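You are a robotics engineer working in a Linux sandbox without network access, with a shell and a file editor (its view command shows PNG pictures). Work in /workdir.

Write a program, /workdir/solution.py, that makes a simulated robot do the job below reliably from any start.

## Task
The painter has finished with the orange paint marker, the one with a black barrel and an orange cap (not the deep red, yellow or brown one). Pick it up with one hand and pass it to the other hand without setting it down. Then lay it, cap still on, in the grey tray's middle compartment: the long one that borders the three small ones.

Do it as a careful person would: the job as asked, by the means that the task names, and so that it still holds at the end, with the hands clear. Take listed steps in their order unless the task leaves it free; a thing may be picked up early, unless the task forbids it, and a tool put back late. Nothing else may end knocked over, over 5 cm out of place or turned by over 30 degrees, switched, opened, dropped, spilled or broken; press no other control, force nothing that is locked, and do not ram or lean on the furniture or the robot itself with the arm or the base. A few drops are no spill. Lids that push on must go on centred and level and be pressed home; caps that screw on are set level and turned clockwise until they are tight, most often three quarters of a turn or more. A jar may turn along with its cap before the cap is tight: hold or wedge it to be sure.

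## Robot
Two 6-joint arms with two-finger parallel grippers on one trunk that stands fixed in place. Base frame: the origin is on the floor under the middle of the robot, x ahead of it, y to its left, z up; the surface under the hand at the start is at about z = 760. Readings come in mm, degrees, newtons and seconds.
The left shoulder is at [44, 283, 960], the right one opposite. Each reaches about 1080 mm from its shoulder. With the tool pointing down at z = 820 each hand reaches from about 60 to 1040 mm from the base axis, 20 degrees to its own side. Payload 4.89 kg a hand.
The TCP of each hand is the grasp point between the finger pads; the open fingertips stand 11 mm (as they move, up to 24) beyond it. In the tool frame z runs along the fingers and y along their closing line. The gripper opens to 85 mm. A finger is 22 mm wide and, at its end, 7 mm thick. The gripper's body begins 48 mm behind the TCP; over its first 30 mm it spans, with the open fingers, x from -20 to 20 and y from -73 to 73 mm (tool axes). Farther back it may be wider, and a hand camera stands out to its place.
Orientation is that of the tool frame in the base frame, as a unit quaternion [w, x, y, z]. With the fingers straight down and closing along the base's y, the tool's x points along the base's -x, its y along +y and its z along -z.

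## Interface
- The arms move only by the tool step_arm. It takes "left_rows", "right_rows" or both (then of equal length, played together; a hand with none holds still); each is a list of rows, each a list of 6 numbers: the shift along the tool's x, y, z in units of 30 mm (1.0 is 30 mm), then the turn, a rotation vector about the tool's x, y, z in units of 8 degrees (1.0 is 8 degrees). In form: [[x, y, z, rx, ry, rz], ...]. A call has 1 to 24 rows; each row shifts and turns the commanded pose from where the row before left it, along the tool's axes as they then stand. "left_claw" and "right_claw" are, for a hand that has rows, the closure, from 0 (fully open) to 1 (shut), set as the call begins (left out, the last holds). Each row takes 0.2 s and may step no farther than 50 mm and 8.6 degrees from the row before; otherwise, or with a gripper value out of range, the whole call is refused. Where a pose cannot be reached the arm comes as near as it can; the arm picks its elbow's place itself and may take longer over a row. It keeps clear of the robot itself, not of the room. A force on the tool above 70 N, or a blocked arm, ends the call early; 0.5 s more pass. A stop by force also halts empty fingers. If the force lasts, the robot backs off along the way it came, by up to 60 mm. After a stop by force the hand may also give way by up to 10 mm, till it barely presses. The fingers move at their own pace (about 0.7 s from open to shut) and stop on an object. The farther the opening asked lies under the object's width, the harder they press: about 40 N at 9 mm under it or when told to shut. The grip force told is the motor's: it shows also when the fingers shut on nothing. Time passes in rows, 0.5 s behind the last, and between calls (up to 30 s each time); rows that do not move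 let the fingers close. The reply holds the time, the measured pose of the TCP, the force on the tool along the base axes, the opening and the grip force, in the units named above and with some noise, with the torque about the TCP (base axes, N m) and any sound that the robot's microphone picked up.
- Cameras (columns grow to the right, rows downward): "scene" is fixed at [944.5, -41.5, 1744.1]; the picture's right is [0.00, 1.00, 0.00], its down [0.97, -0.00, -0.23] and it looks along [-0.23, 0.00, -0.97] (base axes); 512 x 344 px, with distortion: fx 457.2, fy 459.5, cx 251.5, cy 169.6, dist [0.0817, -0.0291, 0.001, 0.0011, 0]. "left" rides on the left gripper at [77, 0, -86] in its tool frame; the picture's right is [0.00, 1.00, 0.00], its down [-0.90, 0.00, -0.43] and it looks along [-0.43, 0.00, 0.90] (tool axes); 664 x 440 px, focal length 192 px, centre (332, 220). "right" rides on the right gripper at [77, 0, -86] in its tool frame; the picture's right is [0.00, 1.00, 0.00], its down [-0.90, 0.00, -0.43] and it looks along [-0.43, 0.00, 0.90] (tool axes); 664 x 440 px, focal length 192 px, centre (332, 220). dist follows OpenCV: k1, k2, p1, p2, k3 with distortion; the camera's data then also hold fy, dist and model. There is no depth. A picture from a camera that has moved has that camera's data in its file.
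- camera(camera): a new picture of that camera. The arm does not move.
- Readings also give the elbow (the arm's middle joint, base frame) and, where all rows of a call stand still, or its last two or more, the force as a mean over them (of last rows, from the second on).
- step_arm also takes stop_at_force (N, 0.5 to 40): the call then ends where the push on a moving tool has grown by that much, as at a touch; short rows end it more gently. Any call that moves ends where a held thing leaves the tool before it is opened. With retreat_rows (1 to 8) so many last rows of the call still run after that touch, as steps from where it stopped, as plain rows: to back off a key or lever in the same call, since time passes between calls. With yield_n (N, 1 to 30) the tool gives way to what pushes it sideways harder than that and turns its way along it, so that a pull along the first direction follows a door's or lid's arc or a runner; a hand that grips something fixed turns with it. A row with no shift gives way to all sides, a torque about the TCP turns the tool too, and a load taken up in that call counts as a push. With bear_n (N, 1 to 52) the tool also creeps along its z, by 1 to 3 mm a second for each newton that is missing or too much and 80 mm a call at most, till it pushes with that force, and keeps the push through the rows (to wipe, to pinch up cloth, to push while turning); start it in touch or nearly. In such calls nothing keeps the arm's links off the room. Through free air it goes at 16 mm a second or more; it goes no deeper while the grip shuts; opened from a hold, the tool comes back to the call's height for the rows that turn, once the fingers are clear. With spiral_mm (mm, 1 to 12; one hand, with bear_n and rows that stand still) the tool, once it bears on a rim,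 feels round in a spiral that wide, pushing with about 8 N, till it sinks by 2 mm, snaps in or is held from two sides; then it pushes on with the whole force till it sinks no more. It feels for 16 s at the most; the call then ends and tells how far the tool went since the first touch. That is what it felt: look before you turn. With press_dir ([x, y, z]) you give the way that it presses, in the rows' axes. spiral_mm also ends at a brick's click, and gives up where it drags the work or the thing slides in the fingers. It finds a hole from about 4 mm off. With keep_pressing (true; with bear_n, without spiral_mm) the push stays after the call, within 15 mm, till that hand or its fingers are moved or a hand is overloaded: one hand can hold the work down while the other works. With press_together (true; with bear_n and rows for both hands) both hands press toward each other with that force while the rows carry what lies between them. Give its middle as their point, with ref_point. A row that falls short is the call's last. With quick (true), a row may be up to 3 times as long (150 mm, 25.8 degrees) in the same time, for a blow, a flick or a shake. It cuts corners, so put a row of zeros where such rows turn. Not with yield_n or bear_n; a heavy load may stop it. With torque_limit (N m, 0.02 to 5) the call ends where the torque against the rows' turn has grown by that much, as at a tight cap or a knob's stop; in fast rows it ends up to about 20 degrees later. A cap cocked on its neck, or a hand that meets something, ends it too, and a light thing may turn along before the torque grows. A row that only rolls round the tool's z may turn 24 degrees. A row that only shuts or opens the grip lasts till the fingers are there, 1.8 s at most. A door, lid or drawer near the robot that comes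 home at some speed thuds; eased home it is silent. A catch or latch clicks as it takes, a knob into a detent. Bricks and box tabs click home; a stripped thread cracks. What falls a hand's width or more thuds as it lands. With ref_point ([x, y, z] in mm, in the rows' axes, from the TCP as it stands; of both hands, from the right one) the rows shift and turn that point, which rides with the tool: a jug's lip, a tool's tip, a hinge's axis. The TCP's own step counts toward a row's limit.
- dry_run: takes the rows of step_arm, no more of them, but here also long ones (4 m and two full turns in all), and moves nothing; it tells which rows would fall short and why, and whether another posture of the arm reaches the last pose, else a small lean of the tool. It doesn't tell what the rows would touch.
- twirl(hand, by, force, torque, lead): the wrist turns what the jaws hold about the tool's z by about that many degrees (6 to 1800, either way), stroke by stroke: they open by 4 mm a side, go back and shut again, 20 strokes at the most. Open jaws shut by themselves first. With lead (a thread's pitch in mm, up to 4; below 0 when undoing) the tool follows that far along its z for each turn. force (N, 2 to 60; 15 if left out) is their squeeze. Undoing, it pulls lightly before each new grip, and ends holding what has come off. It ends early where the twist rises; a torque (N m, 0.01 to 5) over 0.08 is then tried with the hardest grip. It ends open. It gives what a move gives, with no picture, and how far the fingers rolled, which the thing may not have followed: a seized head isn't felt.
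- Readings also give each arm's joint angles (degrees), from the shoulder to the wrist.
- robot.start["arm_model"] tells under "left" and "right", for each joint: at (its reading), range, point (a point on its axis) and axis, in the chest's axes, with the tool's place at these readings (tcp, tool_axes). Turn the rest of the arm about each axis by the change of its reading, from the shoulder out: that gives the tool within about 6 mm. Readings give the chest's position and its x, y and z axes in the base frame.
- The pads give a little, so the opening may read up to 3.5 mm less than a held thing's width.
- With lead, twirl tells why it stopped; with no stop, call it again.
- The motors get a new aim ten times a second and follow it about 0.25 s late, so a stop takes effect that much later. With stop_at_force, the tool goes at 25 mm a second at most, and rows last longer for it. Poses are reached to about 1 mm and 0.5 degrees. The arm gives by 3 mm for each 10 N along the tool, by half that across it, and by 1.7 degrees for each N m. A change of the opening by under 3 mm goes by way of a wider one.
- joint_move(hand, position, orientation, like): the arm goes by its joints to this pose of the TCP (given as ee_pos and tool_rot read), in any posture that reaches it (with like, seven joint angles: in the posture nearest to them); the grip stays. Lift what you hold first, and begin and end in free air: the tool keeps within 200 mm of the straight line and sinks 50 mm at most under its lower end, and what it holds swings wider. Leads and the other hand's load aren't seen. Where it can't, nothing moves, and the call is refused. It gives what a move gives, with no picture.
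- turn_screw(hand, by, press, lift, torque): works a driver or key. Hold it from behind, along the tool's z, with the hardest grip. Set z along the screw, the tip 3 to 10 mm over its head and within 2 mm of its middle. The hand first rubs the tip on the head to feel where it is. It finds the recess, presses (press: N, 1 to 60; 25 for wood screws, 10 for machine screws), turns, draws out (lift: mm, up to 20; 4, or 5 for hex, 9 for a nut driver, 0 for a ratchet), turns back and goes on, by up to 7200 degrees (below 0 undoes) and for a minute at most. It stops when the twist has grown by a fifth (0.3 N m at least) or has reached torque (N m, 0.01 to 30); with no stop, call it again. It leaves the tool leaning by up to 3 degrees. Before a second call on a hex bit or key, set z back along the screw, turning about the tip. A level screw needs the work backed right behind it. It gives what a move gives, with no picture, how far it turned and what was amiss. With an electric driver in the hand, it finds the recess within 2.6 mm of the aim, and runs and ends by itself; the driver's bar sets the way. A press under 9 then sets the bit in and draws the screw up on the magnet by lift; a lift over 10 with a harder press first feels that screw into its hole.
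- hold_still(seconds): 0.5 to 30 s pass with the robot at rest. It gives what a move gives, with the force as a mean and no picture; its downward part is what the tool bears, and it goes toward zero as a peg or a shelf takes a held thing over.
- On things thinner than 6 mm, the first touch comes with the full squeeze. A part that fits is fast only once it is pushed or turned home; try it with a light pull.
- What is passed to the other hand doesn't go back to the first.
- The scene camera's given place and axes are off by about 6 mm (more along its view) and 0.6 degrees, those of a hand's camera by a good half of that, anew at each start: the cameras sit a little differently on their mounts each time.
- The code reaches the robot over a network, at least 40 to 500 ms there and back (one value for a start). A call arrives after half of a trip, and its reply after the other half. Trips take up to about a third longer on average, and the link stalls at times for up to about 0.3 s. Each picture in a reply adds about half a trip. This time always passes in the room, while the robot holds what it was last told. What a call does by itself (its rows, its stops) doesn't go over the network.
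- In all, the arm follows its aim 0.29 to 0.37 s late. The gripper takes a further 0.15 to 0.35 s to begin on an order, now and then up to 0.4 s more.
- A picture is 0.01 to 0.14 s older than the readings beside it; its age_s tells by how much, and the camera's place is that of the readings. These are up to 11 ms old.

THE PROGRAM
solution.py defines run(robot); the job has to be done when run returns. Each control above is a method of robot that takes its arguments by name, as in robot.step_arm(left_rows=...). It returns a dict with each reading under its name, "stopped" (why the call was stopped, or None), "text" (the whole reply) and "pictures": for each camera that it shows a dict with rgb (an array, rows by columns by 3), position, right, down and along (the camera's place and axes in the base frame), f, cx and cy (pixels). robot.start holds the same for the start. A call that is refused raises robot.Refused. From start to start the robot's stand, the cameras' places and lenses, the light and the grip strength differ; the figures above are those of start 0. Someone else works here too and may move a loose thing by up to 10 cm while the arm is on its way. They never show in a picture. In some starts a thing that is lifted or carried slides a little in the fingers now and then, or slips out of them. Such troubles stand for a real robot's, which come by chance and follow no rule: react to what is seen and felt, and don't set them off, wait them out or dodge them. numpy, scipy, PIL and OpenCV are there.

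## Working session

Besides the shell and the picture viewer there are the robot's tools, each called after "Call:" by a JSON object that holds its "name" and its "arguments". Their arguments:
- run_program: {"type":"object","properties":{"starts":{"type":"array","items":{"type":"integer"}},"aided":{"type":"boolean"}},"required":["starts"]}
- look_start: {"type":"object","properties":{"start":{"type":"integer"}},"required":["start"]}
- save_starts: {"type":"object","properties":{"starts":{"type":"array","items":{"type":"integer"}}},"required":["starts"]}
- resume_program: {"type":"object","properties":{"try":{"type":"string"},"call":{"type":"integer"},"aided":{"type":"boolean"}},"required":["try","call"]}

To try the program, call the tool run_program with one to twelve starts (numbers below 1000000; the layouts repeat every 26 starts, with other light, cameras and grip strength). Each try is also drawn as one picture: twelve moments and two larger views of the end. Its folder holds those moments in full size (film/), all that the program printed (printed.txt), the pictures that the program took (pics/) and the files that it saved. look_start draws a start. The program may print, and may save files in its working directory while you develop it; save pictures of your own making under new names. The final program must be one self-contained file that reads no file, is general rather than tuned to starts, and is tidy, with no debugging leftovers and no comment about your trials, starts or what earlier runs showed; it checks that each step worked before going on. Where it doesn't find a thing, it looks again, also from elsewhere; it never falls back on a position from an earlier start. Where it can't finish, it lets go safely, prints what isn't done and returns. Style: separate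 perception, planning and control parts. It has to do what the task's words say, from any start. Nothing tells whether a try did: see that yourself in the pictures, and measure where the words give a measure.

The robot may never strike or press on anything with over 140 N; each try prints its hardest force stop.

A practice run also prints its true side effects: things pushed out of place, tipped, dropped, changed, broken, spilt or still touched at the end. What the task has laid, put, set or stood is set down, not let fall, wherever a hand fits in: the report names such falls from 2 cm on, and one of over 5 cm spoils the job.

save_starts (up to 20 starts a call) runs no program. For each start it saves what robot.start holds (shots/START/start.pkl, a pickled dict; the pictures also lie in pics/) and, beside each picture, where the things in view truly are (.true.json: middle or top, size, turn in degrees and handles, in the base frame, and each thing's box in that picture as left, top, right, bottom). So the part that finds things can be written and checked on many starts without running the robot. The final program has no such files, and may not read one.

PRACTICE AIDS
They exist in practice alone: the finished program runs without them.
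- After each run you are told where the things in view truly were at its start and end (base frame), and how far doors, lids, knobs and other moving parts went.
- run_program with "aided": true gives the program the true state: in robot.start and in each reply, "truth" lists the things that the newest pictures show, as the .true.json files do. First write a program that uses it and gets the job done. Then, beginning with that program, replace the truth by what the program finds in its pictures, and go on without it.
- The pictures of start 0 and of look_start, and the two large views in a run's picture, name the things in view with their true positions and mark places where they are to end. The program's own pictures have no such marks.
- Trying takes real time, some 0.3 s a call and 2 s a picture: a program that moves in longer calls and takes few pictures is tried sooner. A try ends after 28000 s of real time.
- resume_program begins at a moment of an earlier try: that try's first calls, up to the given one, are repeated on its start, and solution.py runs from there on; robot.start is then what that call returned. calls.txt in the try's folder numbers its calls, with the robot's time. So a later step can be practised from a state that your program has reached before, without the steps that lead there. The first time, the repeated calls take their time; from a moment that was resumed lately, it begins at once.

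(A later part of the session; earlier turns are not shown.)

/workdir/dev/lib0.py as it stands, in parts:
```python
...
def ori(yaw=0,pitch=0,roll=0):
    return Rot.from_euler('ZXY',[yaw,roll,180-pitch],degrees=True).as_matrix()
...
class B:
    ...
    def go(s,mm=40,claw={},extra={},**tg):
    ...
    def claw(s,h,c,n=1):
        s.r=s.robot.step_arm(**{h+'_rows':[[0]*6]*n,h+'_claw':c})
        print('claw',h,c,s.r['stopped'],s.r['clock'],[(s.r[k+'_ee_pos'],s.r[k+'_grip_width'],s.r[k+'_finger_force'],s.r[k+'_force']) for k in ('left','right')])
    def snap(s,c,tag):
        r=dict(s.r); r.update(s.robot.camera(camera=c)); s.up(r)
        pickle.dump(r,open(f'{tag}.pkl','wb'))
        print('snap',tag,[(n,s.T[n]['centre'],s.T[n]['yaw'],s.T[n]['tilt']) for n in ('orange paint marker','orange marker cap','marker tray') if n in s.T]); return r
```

View /workdir/dev/a.png

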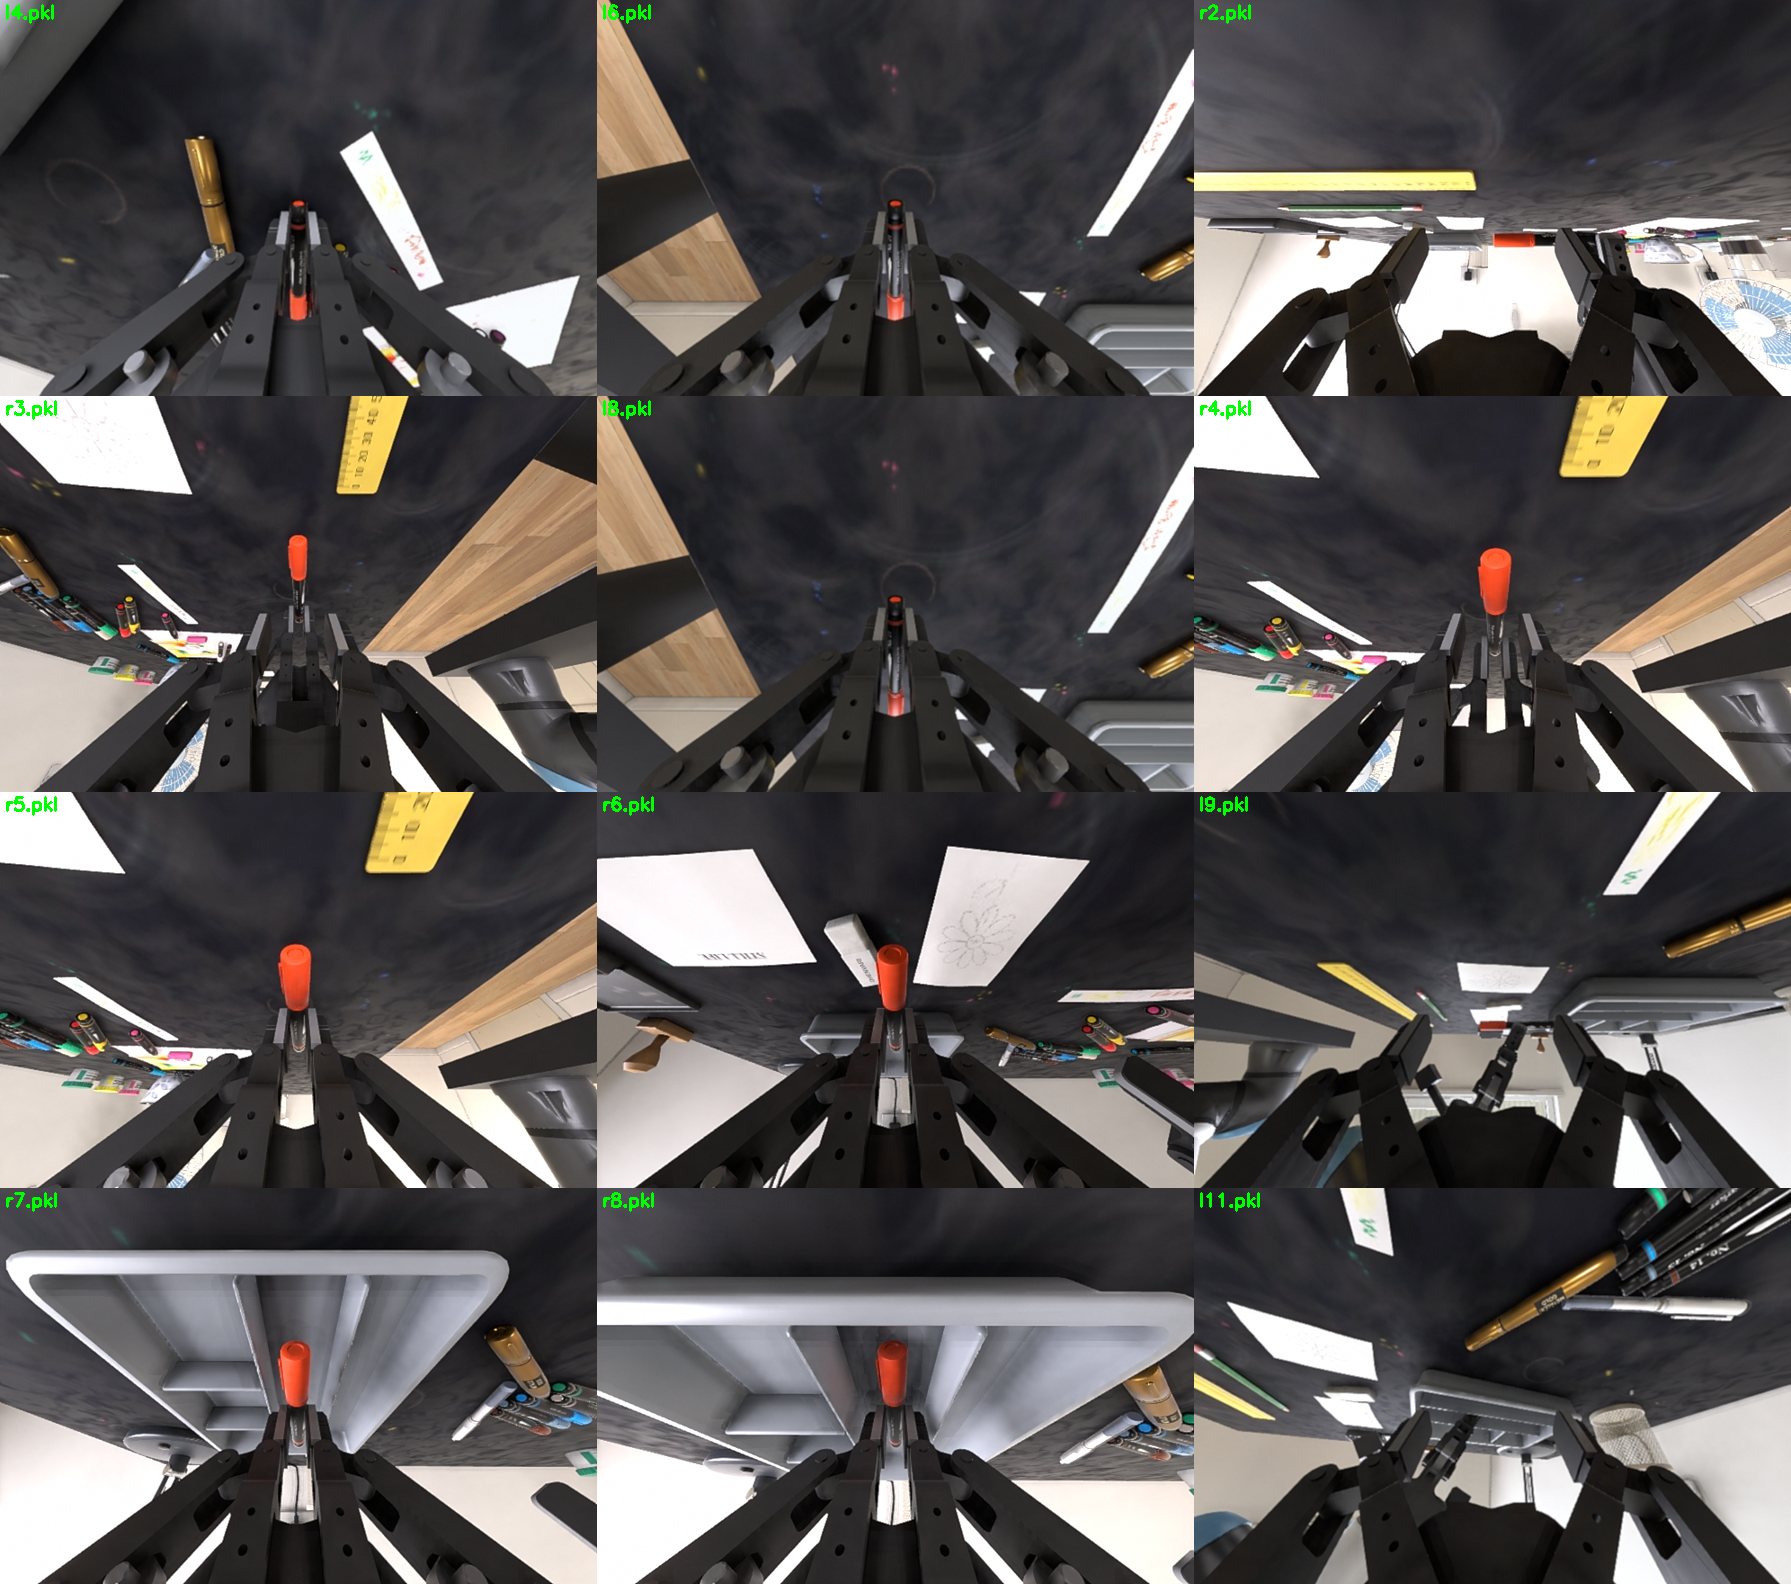

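```bash
cd /workdir; R=runs/005_start0; python3 - <<'E'
import pickle,cv2,numpy as np
def L(n): return list(pickle.load(open(f'runs/005_start0/{n}.pkl','rb'))['pictures'].values())[0]['rgb'][:,:,::-1]
g=lambda im:(255*(im/255.)**0.6).astype(np.uint8)
a=cv2.resize(g(L('s3')[:230,150:470]),None,fx=3,fy=3,interpolation=cv2.INTER_CUBIC)
b=cv2.resize(g(L('l9')[235:373,230:422]),(960,690),interpolation=cv2.INTER_CUBIC)
c=cv2.resize(g(L('r4')[210:440,172:492]),(960,690),interpolation=cv2.INTER_CUBIC)
d=cv2.resize(g(L('l11')[222:360,190:382]),(960,690),interpolation=cv2.INTER_CUBIC)
cv2.imwrite('dev/a.png',np.vstack([np.hstack([a,b]),np.hstack([c,d])]))
E
```

```text
(no output)
```

View /workdir/dev/a.png

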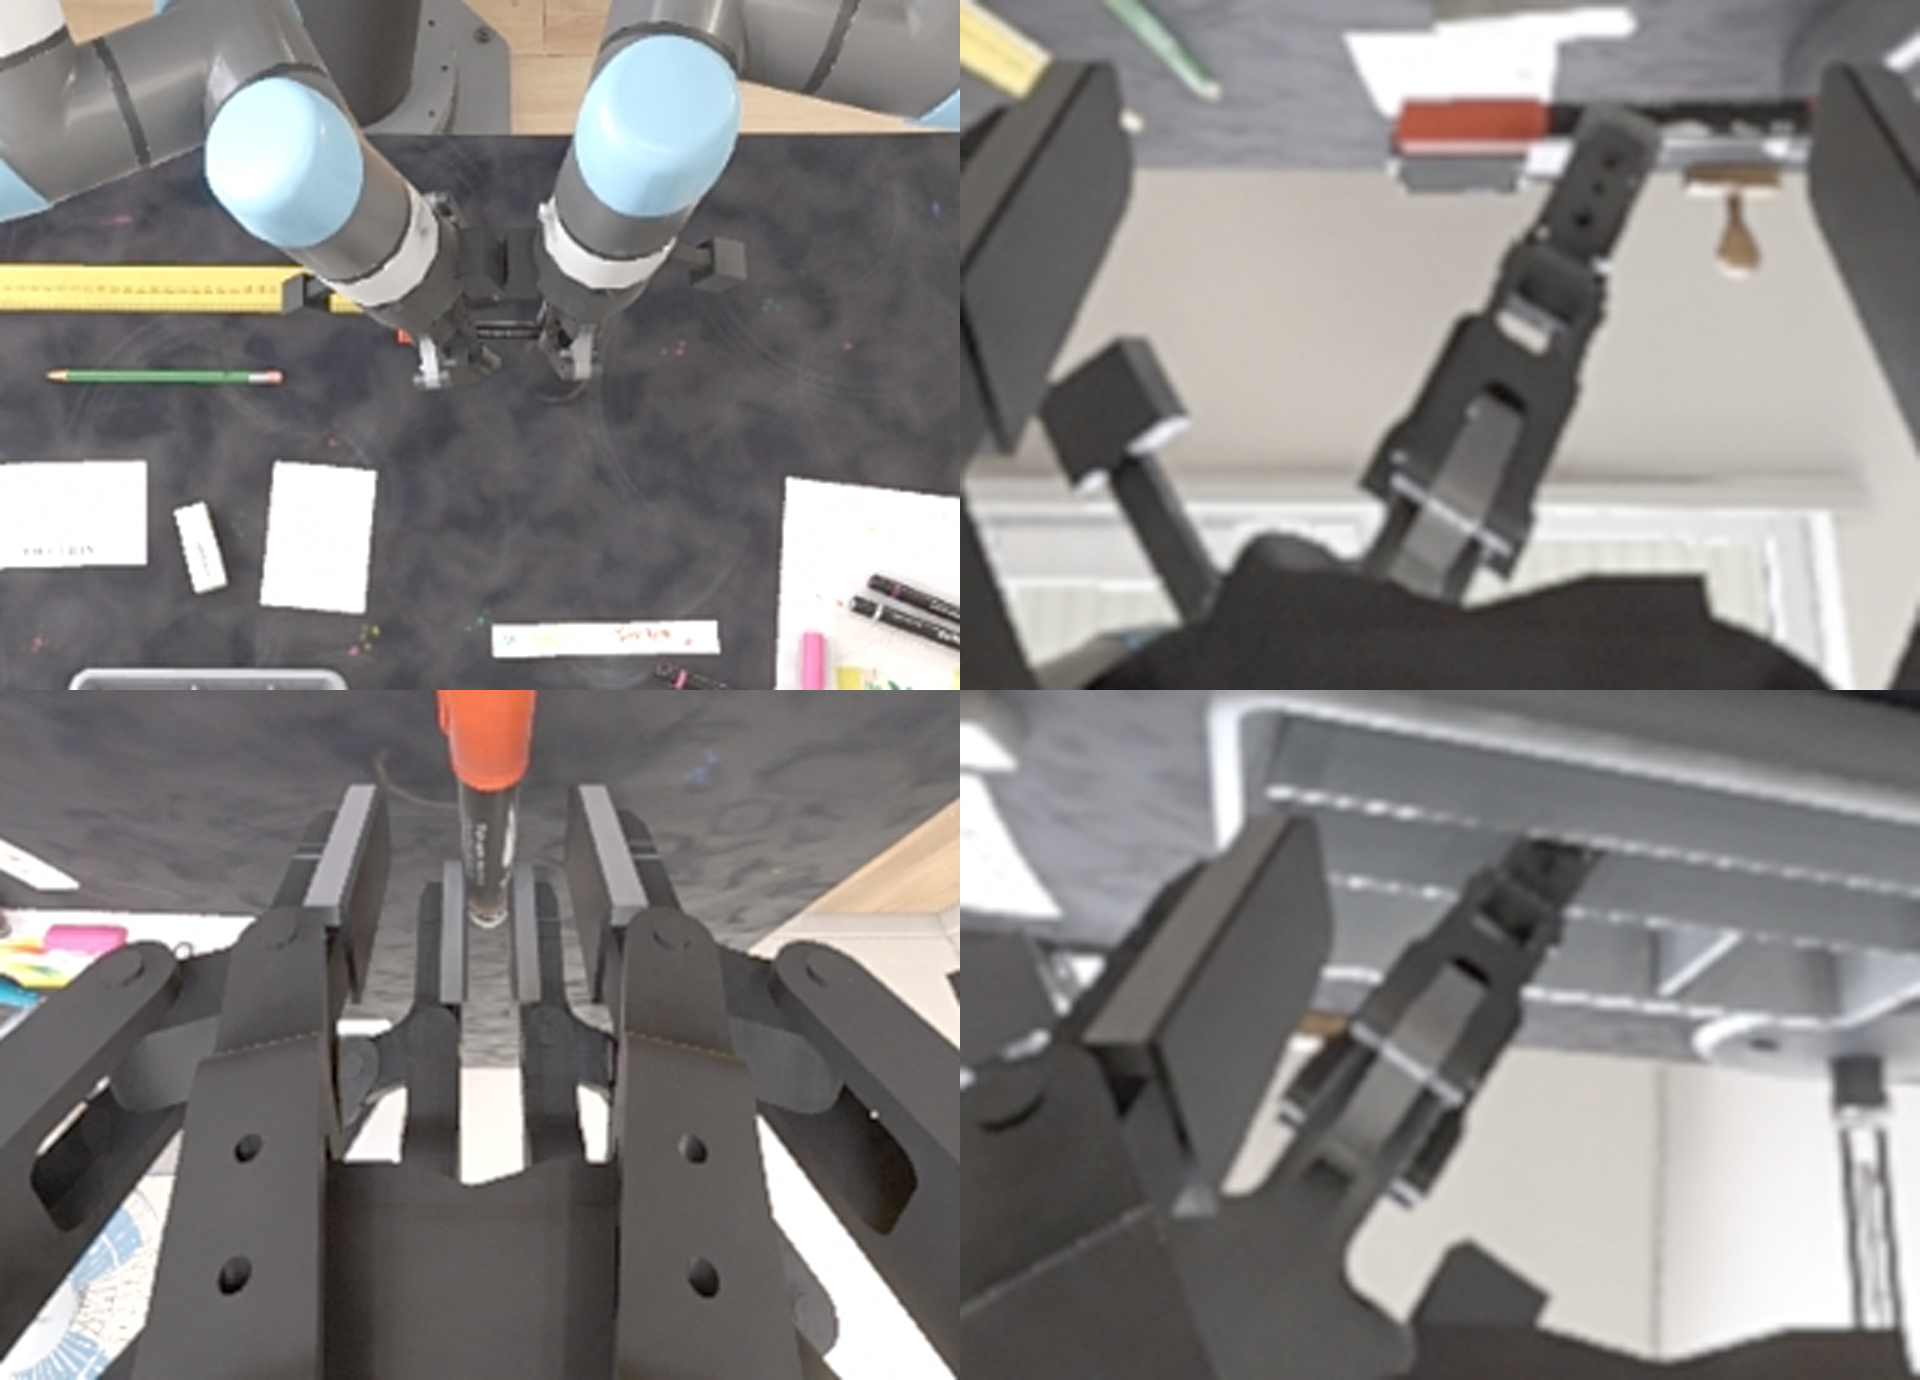

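```bash
cd /workdir; cat dev/lib0.py > solution.py; cat >> solution.py <<'E'
def run(robot):
    b=B(robot)
    b.go(left=([600,200,830],ori(0)),right=([600,-130,1000],ori(45,40)),claw={'left':0.85})
    b.go(right=([600,-0,1020],ori(90,80)))
    b.snap('right','a0')
    b.go(left=([600,200,830],ori(-90)))
    b.snap('right','a1')
    b.go(right=([600,-130,1000],ori(45,40)))
    b.go(right=([780,-114,1170],ori(0,90)))
    b.snap('right','a2')
    b.go(right=([830,-300,1170],ori(45,90)),left=([600,250,1000],ori(-70,20)))
    b.snap('right','a3')
    b.go(left=([900,130,1170],ori(-70,90)))
    b.snap('left','a4')
    for i in range(6): b.claw('left',0.85)
E
```

```text
(no output)
```

Call:
{"name": "run_program", "arguments": {"starts": [0], "aided": true}}

```text
start 0: the program ran to its end; ended at 26 s after 18 calls; force stops 0; side effects: none; picture: runs/006_start0/film.png
truly, at the start (base frame, mm): orange paint marker middle [898.0, 156.0, 767.0], turned -123.0 degrees; tray top [960.0, -94.0, 764.0], turned 0.0 degrees; drawing pencil middle [620.0, -150.0, 764.0], turned -90.0 degrees; ruler middle [550.0, -150.0, 761.0], turned -90.0 degrees; title card middle [725.0, -225.0, 762.0]; ink pad middle [760.0, -375.0, 768.0], turned -90.0 degrees; paper test strip middle [812.0, 169.0, 761.0]; pink marker cap middle [828.0, 311.0, 768.0], turned 147.0 degrees; eraser middle [750.0, -120.0, 766.0], turned -164.0 degrees; pink paint marker middle [856.0, 261.0, 766.0], turned -110.0 degrees; plum paint marker middle [794.0, 412.0, 767.0], turned -125.0 degrees; white paint marker middle [808.0, 399.0, 768.0], turned -155.0 degrees; stained backing sheet middle [826.0, 380.0, 760.0]; yellow paint marker middle [893.0, 206.0, 767.0], turned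 -123.0 degrees; daisy sketch card middle [740.0, -35.0, 762.0]; wooden stamp middle [885.0, -415.0, 791.0], turned -10.0 degrees
truly, at the end (base frame, mm): orange paint marker middle [898.0, 156.0, 767.0], turned -123.0 degrees; tray top [960.0, -94.0, 764.0], turned 0.0 degrees; tall glass middle [1268.0, 81.0, 1305.0], turned -90.0 degrees; glue stick middle [1270.0, 200.0, 1274.0], turned -90.0 degrees; gold metallic marker middle [928.0, 94.0, 767.0], turned -124.0 degrees; glue stick cap middle [1270.0, 200.0, 1311.0], turned -90.0 degrees; yellow paint marker middle [893.0, 206.0, 767.0], turned -123.0 degrees; gold marker cap middle [902.0, 54.0, 768.0], turned -124.0 degrees; orange marker cap middle [924.0, 197.0, 767.0], turned -123.0 degrees; wooden stamp middle [885.0, -415.0, 791.0], turned -10.0 degrees; red paint marker middle [925.0, 225.0, 767.0], turned -126.0 degrees; green paint marker middle [969.0, 211.0, 767.0], turned -106.0 degrees; sky blue paint marker middle [992.0, 193.0, 767.0], turned -111.0 degrees; white gel pen middle [1013.0, 126.0, 766.0], turned -152.0 degrees; slate grey paint marker middle [1005.0, 185.0, 767.0], turned -112.0 degrees; paper test strip middle [812.0, 169.0, 761.0]
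.0, 0.0, 121.3, 162.4, 66.6, -31.7]
go 8 None 4.8 []
   right [5.9970e+02 2.0000e-01 1.0198e+03] err [-0.3  0.2 -0.2] 0.51 85.3 0.1 [0.0, 0.6, 0.3] [5.0, 31.6, 0.0, 110.3, 169.7, 10.9, -62.0]
snap a0 [('orange paint marker', [898.0, 156.0, 767.0], -123.0, 89), ('orange marker cap', [924.0, 197.0, 767.0], -123.0, 89)]
go 12 None 8.3 []
   left [600.8 199.9 829. ] err [ 0.8 -0.1 -1. ] 0.27 13.0 0.0 [0.0, 0.1, -0.6] [8.9, 25.8, 0.0, 108.2, 134.2, 89.9, -81.2]
snap a1 [('orange paint marker', [898.0, 156.0, 767.0], -123.0, 89), ('orange marker cap', [924.0, 197.0, 767.0], -123.0, 89)]
go 8 None 11.1 []
   right [ 600.3 -129.3 1000.5] err [0.3 0.7 0.5] 0.48 85.3 0.0 [-0.8, -0.4, -0.1] [6.1, 8.2, 0.0, 121.1, 162.2, 66.2, -32.2]
go 9 None 13.7 []
   right [ 778.6 -116.1 1169.9] err [-1.4 -2.1 -0.1] 0.2 85.3 0.0 [-0.2, 0.4, 0.6] [18.8, 34.3, 0.0, 93.6, 217.7, 108.8, 0.1]
snap a2 [('orange paint marker', [898.0, 156.0, 767.0], -123.0, 89), ('orange marker cap', [924.0, 197.0, 767.0], -123.0, 89)]
go 6 None 16.0 []
   right [ 830.3 -300.5 1170.1] err [ 0.3 -0.5  0.1] 0.08 85.3 0.1 [-0.9, -0.2, -0.6] [-17.7, 38.4, 0.0, 86.3, 214.7, 27.3, 0.1]
   left [ 600.3  250.  1000.1] err [0.3 0.  0.1] 0.19 13.3 0.0 [0.4, -1.1, -0.8] [-4.7, 6.3, 0.0, 108.5, 120.3, 70.7, -74.0]
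snap a3 [('orange paint marker', [898.0, 156.0, 767.0], -123.0, 89), ('orange marker cap', [924.0, 197.0, 767.0], -123.0, 89)]
go 10 None 19.2 []
   left [ 898.4  128.1 1167.5] err [-1.6 -1.9 -2.5] 0.86 12.8 0.0 [-0.8, 0.1, 0.5] [-5.3, 59.0, 0.0, 47.0, 192.4, 14.4, -3.4]
snap a4 [('orange paint marker', [898.0, 156.0, 767.0], -123.0, 89), ('orange marker cap', [924.0, 197.0, 767.0], -123.0, 89)]
claw left 0.85 None 20.5 [([898.4, 128.0, 1166.9], 12.8, 0.2, [0.3, -0.8, 0.8]), ([830.3, -299.7, 1170.4], 85.3, 0.1, [0.1, 1.0, 0.4])]
claw left 0.85 None 21.5 [([898.4, 128.0, 1166.9], 12.8, 0.0, [-0.8, -0.6, -0.6]), ([830.3, -299.7, 1170.4], 85.3, 0.1, [0.3, 0.3, -0.2])]
claw left 0.85 None 22.5 [([898.4, 128.0, 1167.0], 12.8, 0.1, [-0.4, 0.1, 0.3]), ([830.3, -299.7, 1170.4], 85.3, 0.1, [1.4, -0.4, 0.5])]
claw left 0.85 None 23.5 [([898.4, 128.0, 1167.0], 12.8, 0.1, [0.0, 0.6, -0.2]), ([830.3, -299.7, 1170.4], 85.3, 0.1, [0.1, -0.7, -0.1])]
claw left 0.85 None 24.5 [([898.4, 128.0, 1166.9], 12.8, 0.1, [-0.6, -0.8, 0.8]), ([830.3, -299.7, 1170.4], 85.3, 0.1, [0.4, -0.4, -0.1])]
claw left 0.85 None 25.5 [([898.4, 128.0, 1166.9], 12.8, 0.1, [0.0, -0.2, 0.2]), ([830.3, -299.7, 1170.4], 85.3, 0.0, [1.8, -0.7, 1.2])]
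```

```bash
cd /workdir; python3 - <<'E'
import pickle,cv2,numpy as np
def L(n): 
    d=pickle.load(open(f'runs/006_start0/{n}.pkl','rb')); return d,list(d['pictures'].values())[0]
def rect(p,o,u,v,nu,nv,res):
    U,V=np.meshgrid(np.arange(nu)*res,np.arange(nv)*res)
    P=o+U[...,None]*u+V[...,None]*v-p['position']
    z=P@p['along']; x=p['cx']+p['f']*(P@p['right'])/z; y=p['cy']+p['f']*(P@p['down'])/z
    im=cv2.remap(p['rgb'][:,:,::-1],x.astype('f4'),y.astype('f4'),cv2.INTER_CUBIC)
    return (255*(im/255.)**0.6).astype(np.uint8)
out=[]
for n in ('a0','a1'):
    d,p=L(n); t=np.array(d['left_ee_pos'])
    im=rect(p,t+[-140,0,320],np.array([1,0,0]),np.array([0,0,-1]),560,720,0.5)
    for k in range(-140,141,20): cv2.line(im,((k+140)*2,0),((k+140)*2,720),(0,200,0),1); cv2.putText(im,str(k),((k+140)*2,12),0,0.35,(0,0,255))
    for k in range(-20,321,20): cv2.line(im,(0,(320-k)*2),(560,(320-k)*2),(0,200,0),1); cv2.putText(im,str(k),(0,(320-k)*2),0,0.35,(0,0,255))
    out.append(im)
top=np.hstack(out+[np.zeros((720,664*3-1120,3),np.uint8)])
cv2.imwrite('dev/a.png',np.vstack([top,np.hstack([L(n)[1]['rgb'][:,:,::-1] for n in ('a2','a3','a4')])]))
E
```

```text
(no output)
```

View /workdir/dev/a.png

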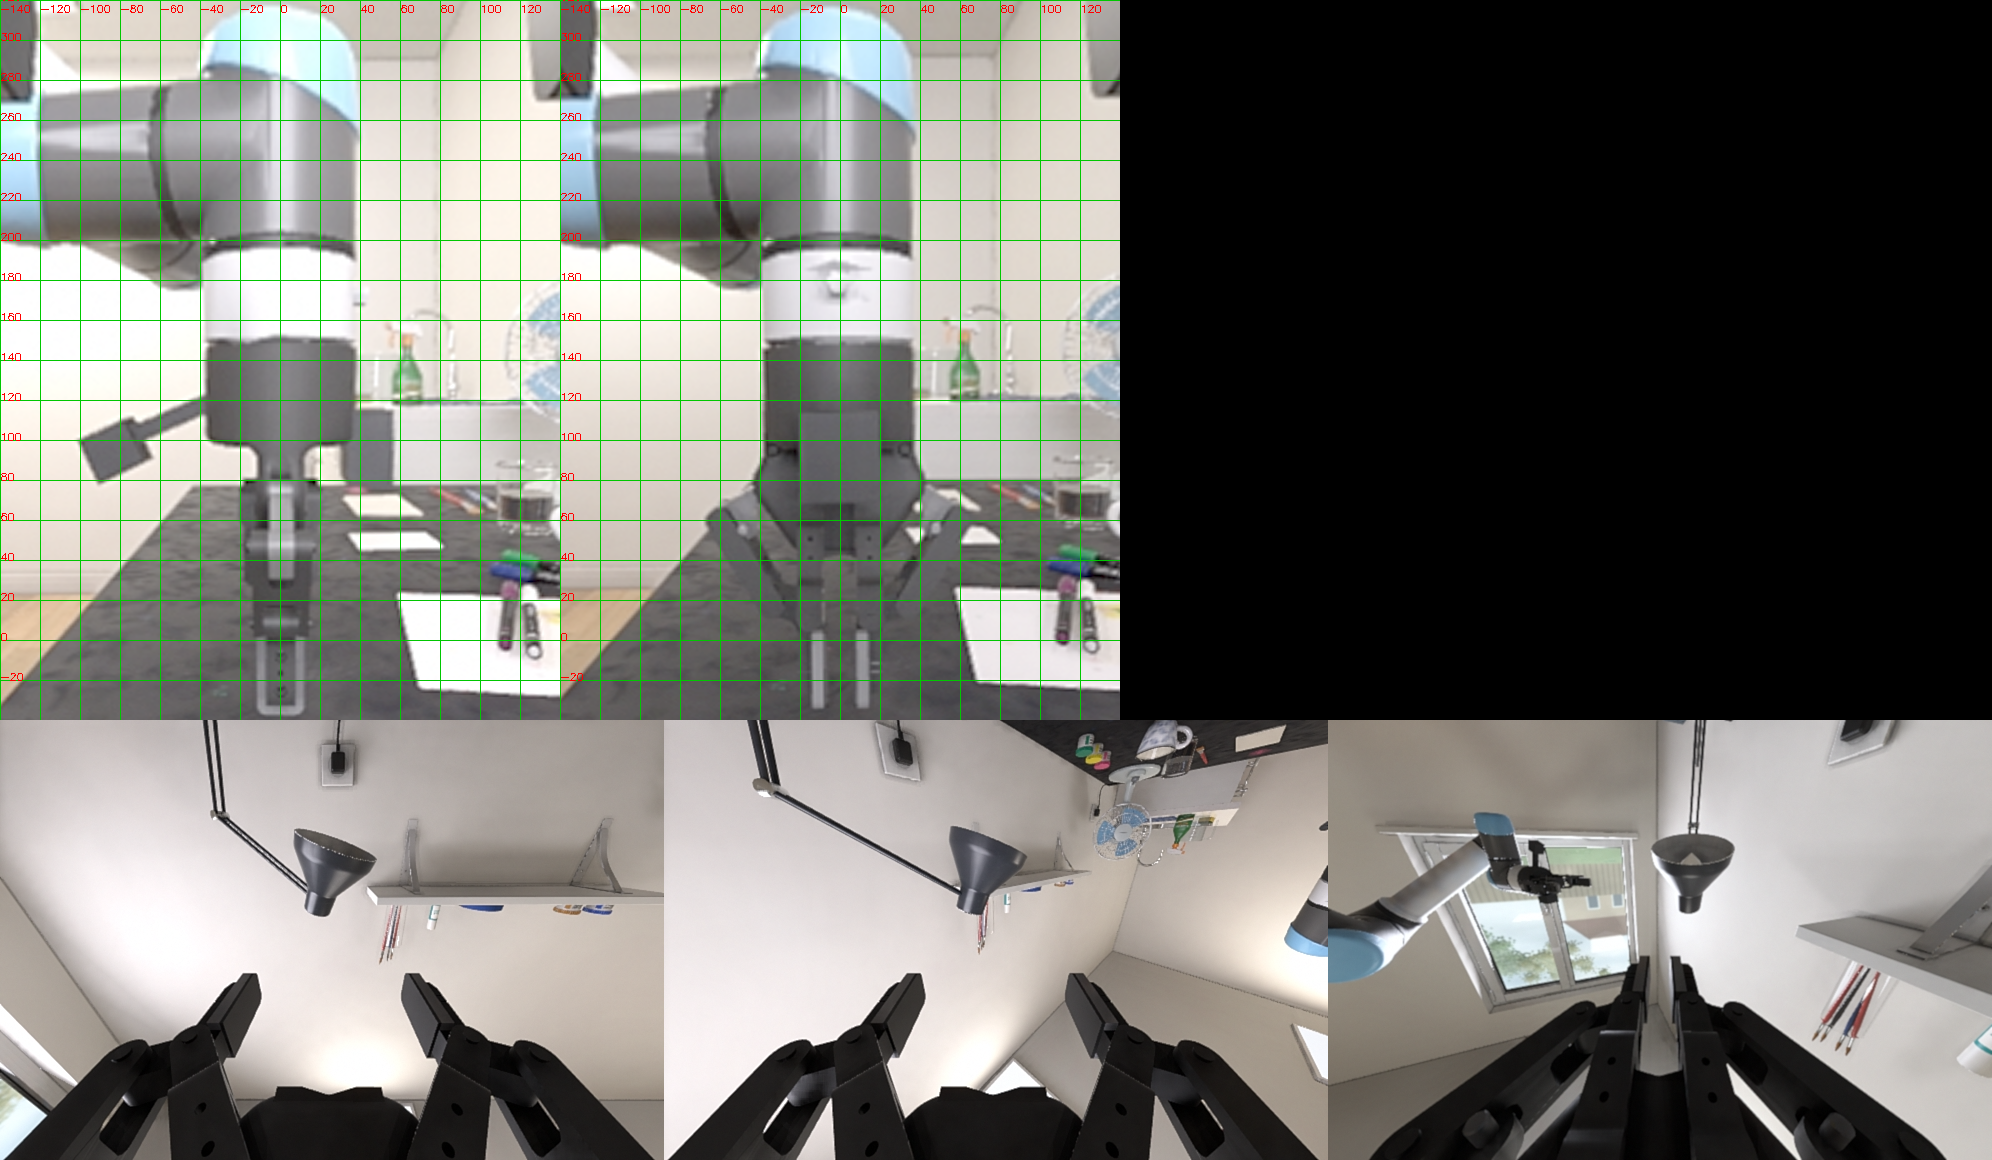

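```bash
cd /workdir; cat > dev/col.py <<'E'
import pickle,json,cv2,numpy as np
np.set_printoptions(suppress=True,linewidth=200)
def proj(p,P):
    K=np.array([[p['f'],0,p['cx']],[0,p.get('fy',p['f']),p['cy']],[0,0,1]])
    R=np.array([p['right'],p['down'],p['along']])
    return cv2.projectPoints((np.array(P,float)-p['position'])@R.T,np.zeros(3),np.zeros(3),K,p.get('dist'))[0][:,0]
tiles=[]
for s in range(40):
    d=pickle.load(open(f'shots/{s}/start.pkl','rb'))
    t=[x for x in json.load(open(f'shots/{s}/pics/000_scene.true.json'))['things'] if x['name']=='tray'][0]['top']
    off=np.array([t[0]-960,t[1]+94,0])
    p=d['pictures']['scene']
    X,Y=np.meshgrid(np.arange(820,1060),np.arange(70,400),indexing='ij')
    uv=proj(p,np.c_[X.ravel(),Y.ravel(),X.ravel()*0+767]+off).reshape(X.shape+(2,)).astype('f4')
    im=cv2.remap(p['rgb'],uv[...,0],uv[...,1],cv2.INTER_CUBIC); tiles.append(im[:,:,::-1])
    o=[]
    for c in [(924,197),(953,264),(1036,228),(895,348),(902,54+30)]:
        x,y=c[0]-820,c[1]-70
        w=im[max(x-12,0):x+13,max(y-12,0):y+13].reshape(-1,3).astype(float)
        ch=w[:,0]-w[:,2]; k=np.argsort(-ch)[:120]; m=np.median(w[k],0)
        o.append('%3d %3d %3d h%5.2f'%(*m,(m[1]-m[2])/(m[0]-m[2]+1e-6)))
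    print(s,' | '.join(o),np.median(p['rgb'].reshape(-1,3),0),np.percentile(p['rgb'].reshape(-1,3),98,axis=0))
cv2.imwrite('dev/a.png',np.vstack([np.hstack(tiles[i:i+6]) for i in range(0,24,6)]))
E
python3 dev/col.py
```

```text
0 255 100  61 h 0.20 | 254  56  54 h 0.01 | 133  67  47 h 0.23 | 254 131  43 h 0.42 | 191 149  78 h 0.63 [58. 56. 58.] [255. 255. 255.]
1 244  96  63 h 0.18 |   0   0   0 h 0.00 |   0   0   0 h 0.00 |   0   0   0 h 0.00 | 145 117  66 h 0.64 [48. 49. 54.] [246. 249. 254.]
2 247 101  68 h 0.18 | 243  58  60 h-0.01 | 109  56  43 h 0.20 | 240 202  90 h 0.75 | 136 103  57 h 0.59 [53. 51. 55.] [249. 246. 249.]
3 253  94  60 h 0.17 | 240  54  56 h-0.01 | 122  61  45 h 0.21 | 253 138  40 h 0.46 | 160 119  62 h 0.58 [53. 51. 56.] [255. 255. 255.]
4 238  90  56 h 0.18 | 235  52  56 h-0.02 |   0   0   0 h 0.00 | 237 135  35 h 0.50 |  36  33  31 h 0.40 [47. 50. 58.] [236. 253. 255.]
5 240  85  52 h 0.18 | 237  48  47 h 0.00 | 115  58  42 h 0.22 | 243 132  29 h 0.48 | 164 127  67 h 0.62 [49. 48. 51.] [254. 252. 254.]
6 241  90  59 h 0.17 | 230  50  51 h-0.01 | 118  60  48 h 0.17 | 238 111  51 h 0.32 |  38  36  39 h 3.00 [49. 48. 53.] [250. 250. 254.]
7 250  96  62 h 0.18 |   0   0   0 h 0.00 |   0   0   0 h 0.00 |   0   0   0 h 0.00 |  34  27  22 h 0.42 [55. 53. 54.] [251. 243. 243.]
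8 240  86  56 h 0.17 | 230  47  50 h-0.02 | 115  57  41 h 0.22 | 235 124  40 h 0.43 |  36  32  32 h 0.00 [50. 49. 55.] [245. 238. 243.]
9 254  97  61 h 0.19 |   0   0   0 h 0.00 |   0   0   0 h 0.00 |   0   0   0 h 0.00 | 105  75  41 h 0.54 [62. 59. 61.] [255. 255. 255.]
10 253  94  61 h 0.17 |   0   0   0 h 0.00 |   0   0   0 h 0.00 |   0   0   0 h 0.00 |  33  29  28 h 0.30 [52. 52. 57.] [255. 255. 255.]
11 246  76  44 h 0.16 | 237  45  41 h 0.02 | 115  48  31 h 0.20 | 248 112  26 h 0.39 | 129  82  38 h 0.48 [53. 41. 38.] [251. 206. 196.]
12 254  89  53 h 0.18 | 250  52  50 h 0.01 | 126  57  39 h 0.21 | 251 119  35 h 0.39 | 161 124  71 h 0.59 [53. 47. 48.] [255. 247. 242.]
13 252  99  64 h 0.19 |   0   0   0 h 0.00 |   0   0   0 h 0.00 |   0   0   0 h 0.00 |  88  70  39 h 0.63 [54. 56. 59.] [252. 254. 255.]
14 254  89  53 h 0.18 | 248  51  50 h 0.01 | 128  62  44 h 0.21 | 254 122  40 h 0.38 | 169 128  66 h 0.60 [55. 51. 53.] [255. 250. 246.]
15 241  81  48 h 0.17 | 233  46  43 h 0.01 | 115  52  35 h 0.21 | 237 114  30 h 0.41 | 154 109  57 h 0.53 [49. 43. 43.] [245. 232. 225.]
16 255  97  62 h 0.18 | 254  58  58 h-0.00 | 132  65  48 h 0.20 | 253 145  41 h 0.49 | 163 122  68 h 0.57 [61. 58. 60.] [255. 254. 255.]
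17 254 101  65 h 0.19 | 254  61  61 h 0.00 | 115  63  48 h 0.22 | 253 124  50 h 0.36 | 118  90  49 h 0.59 [62. 61. 63.] [255. 255. 255.]
18 230  82  51 h 0.17 | 221  49  48 h 0.01 |  89  50  40 h 0.20 | 237 109  33 h 0.37 |  34  32  35 h 2.50 [57. 55. 57.] [245. 238. 244.]
19 255  98  59 h 0.20 | 252  53  50 h 0.01 | 124  63  44 h 0.24 | 249 176  45 h 0.64 |  51  34  25 h 0.37 [58. 55. 55.] [255. 255. 254.]
20 252  96  62 h 0.18 |   0   0   0 h 0.00 |   0   0   0 h 0.00 |   0   0   0 h 0.00 |  37  30  26 h 0.35 [58. 53. 53.] [253. 242. 242.]
21 248  94  60 h 0.18 | 243  53  55 h-0.01 | 118  62  46 h 0.22 | 247 134  38 h 0.46 | 130 101  52 h 0.63 [49. 51. 57.] [254. 255. 255.]
22 253  90  56 h 0.18 |   0   0   0 h 0.00 |   0   0   0 h 0.00 |   0   0   0 h 0.00 | 109  74  39 h 0.50 [56. 52. 53.] [255. 254. 254.]
23 232  82  51 h 0.17 | 219  49  47 h 0.01 | 110  53  38 h 0.21 | 235 113  37 h 0.39 |  37  30  27 h 0.26 [49. 45. 47.] [246. 231. 231.]
24 254 105  70 h 0.19 | 248  59  59 h 0.00 | 127  64  46 h 0.22 | 240 222  87 h 0.88 | 160 125  67 h 0.62 [53. 53. 55.] [255. 255. 255.]
25 254  89  52 h 0.19 | 254  50  48 h 0.01 |   0   0   0 h 0.00 | 255 132  24 h 0.47 | 144  99  51 h 0.52 [63. 57. 56.] [255. 255. 255.]
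26 253  92  57 h 0.18 | 246  51  52 h-0.01 | 118  59  44 h 0.20 | 253 135  29 h 0.47 | 111  83  44 h 0.58 [55. 54. 58.] [255. 253. 255.]
27 254  91  54 h 0.18 | 252  51  49 h 0.01 | 124  60  41 h 0.23 | 254 134  33 h 0.46 | 111  84  44 h 0.60 [55. 51. 52.] [255. 255. 254.]
28 241  88  54 h 0.18 | 228  47  48 h-0.01 |   0   0   0 h 0.00 | 232 133  24 h 0.52 |  29  27  26 h 0.29 [53. 53. 55.] [251. 250. 250.]
29 254  93  58 h 0.18 | 247  52  50 h 0.01 | 115  57  41 h 0.22 | 249 116  35 h 0.38 |  35  31  31 h 0.00 [53. 50. 53.] [255. 254. 252.]
30 254  91  56 h 0.18 | 253  53  53 h 0.00 |   0   0   0 h 0.00 | 254 131  38 h 0.43 | 113  79  43 h 0.51 [55. 52. 53.] [255. 248. 246.]
31 243  88  54 h 0.18 | 232  47  48 h-0.01 |  32  24  23 h 0.11 | 229 140  39 h 0.53 |  98  74  42 h 0.57 [55. 53. 56.] [244. 238. 245.]
32 244  90  57 h 0.18 | 223  51  53 h-0.01 | 109  60  46 h 0.22 | 249 134  29 h 0.48 |  32  29  29 h 0.00 [53. 53. 57.] [255. 254. 255.]
33 236  84  50 h 0.18 | 229  47  48 h-0.01 |  25  13  12 h 0.12 | 228 130  26 h 0.51 |  34  27  25 h 0.22 [51. 51. 54.] [242. 243. 248.]
34 251  99  67 h 0.17 | 246  58  60 h-0.01 | 106  55  43 h 0.19 | 241 130  47 h 0.43 |  35  31  30 h 0.18 [52. 49. 54.] [254. 249. 254.]
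35 225  85  55 h 0.18 | 216  50  51 h-0.01 | 111  56  41 h 0.21 | 229 121  42 h 0.42 | 160 124  67 h 0.61 [48. 46. 51.] [230. 224. 225.]
36 228  87  55 h 0.18 | 226  53  54 h-0.01 |   0   0   0 h 0.00 | 224 120  32 h 0.46 |  74  60  37 h 0.61 [52. 54. 57.] [234. 237. 251.]
37 237  93  61 h 0.18 | 228  51  52 h-0.01 | 116  60  45 h 0.21 |  58  57  19 h 0.96 | 173 138  78 h 0.63 [51. 50. 55.] [248. 250. 255.]
38 239  91  59 h 0.18 | 239  55  56 h-0.01 | 110  60  47 h 0.21 | 252 127  41 h 0.41 |  86  69  40 h 0.63 [54. 55. 61.] [255. 255. 255.]
39 253 101  68 h 0.18 |   0   0   0 h 0.00 |   0   0   0 h 0.00 |   0   0   0 h 0.00 |  53  37  25 h 0.45 [59. 56. 57.] [247. 248. 252.]
```

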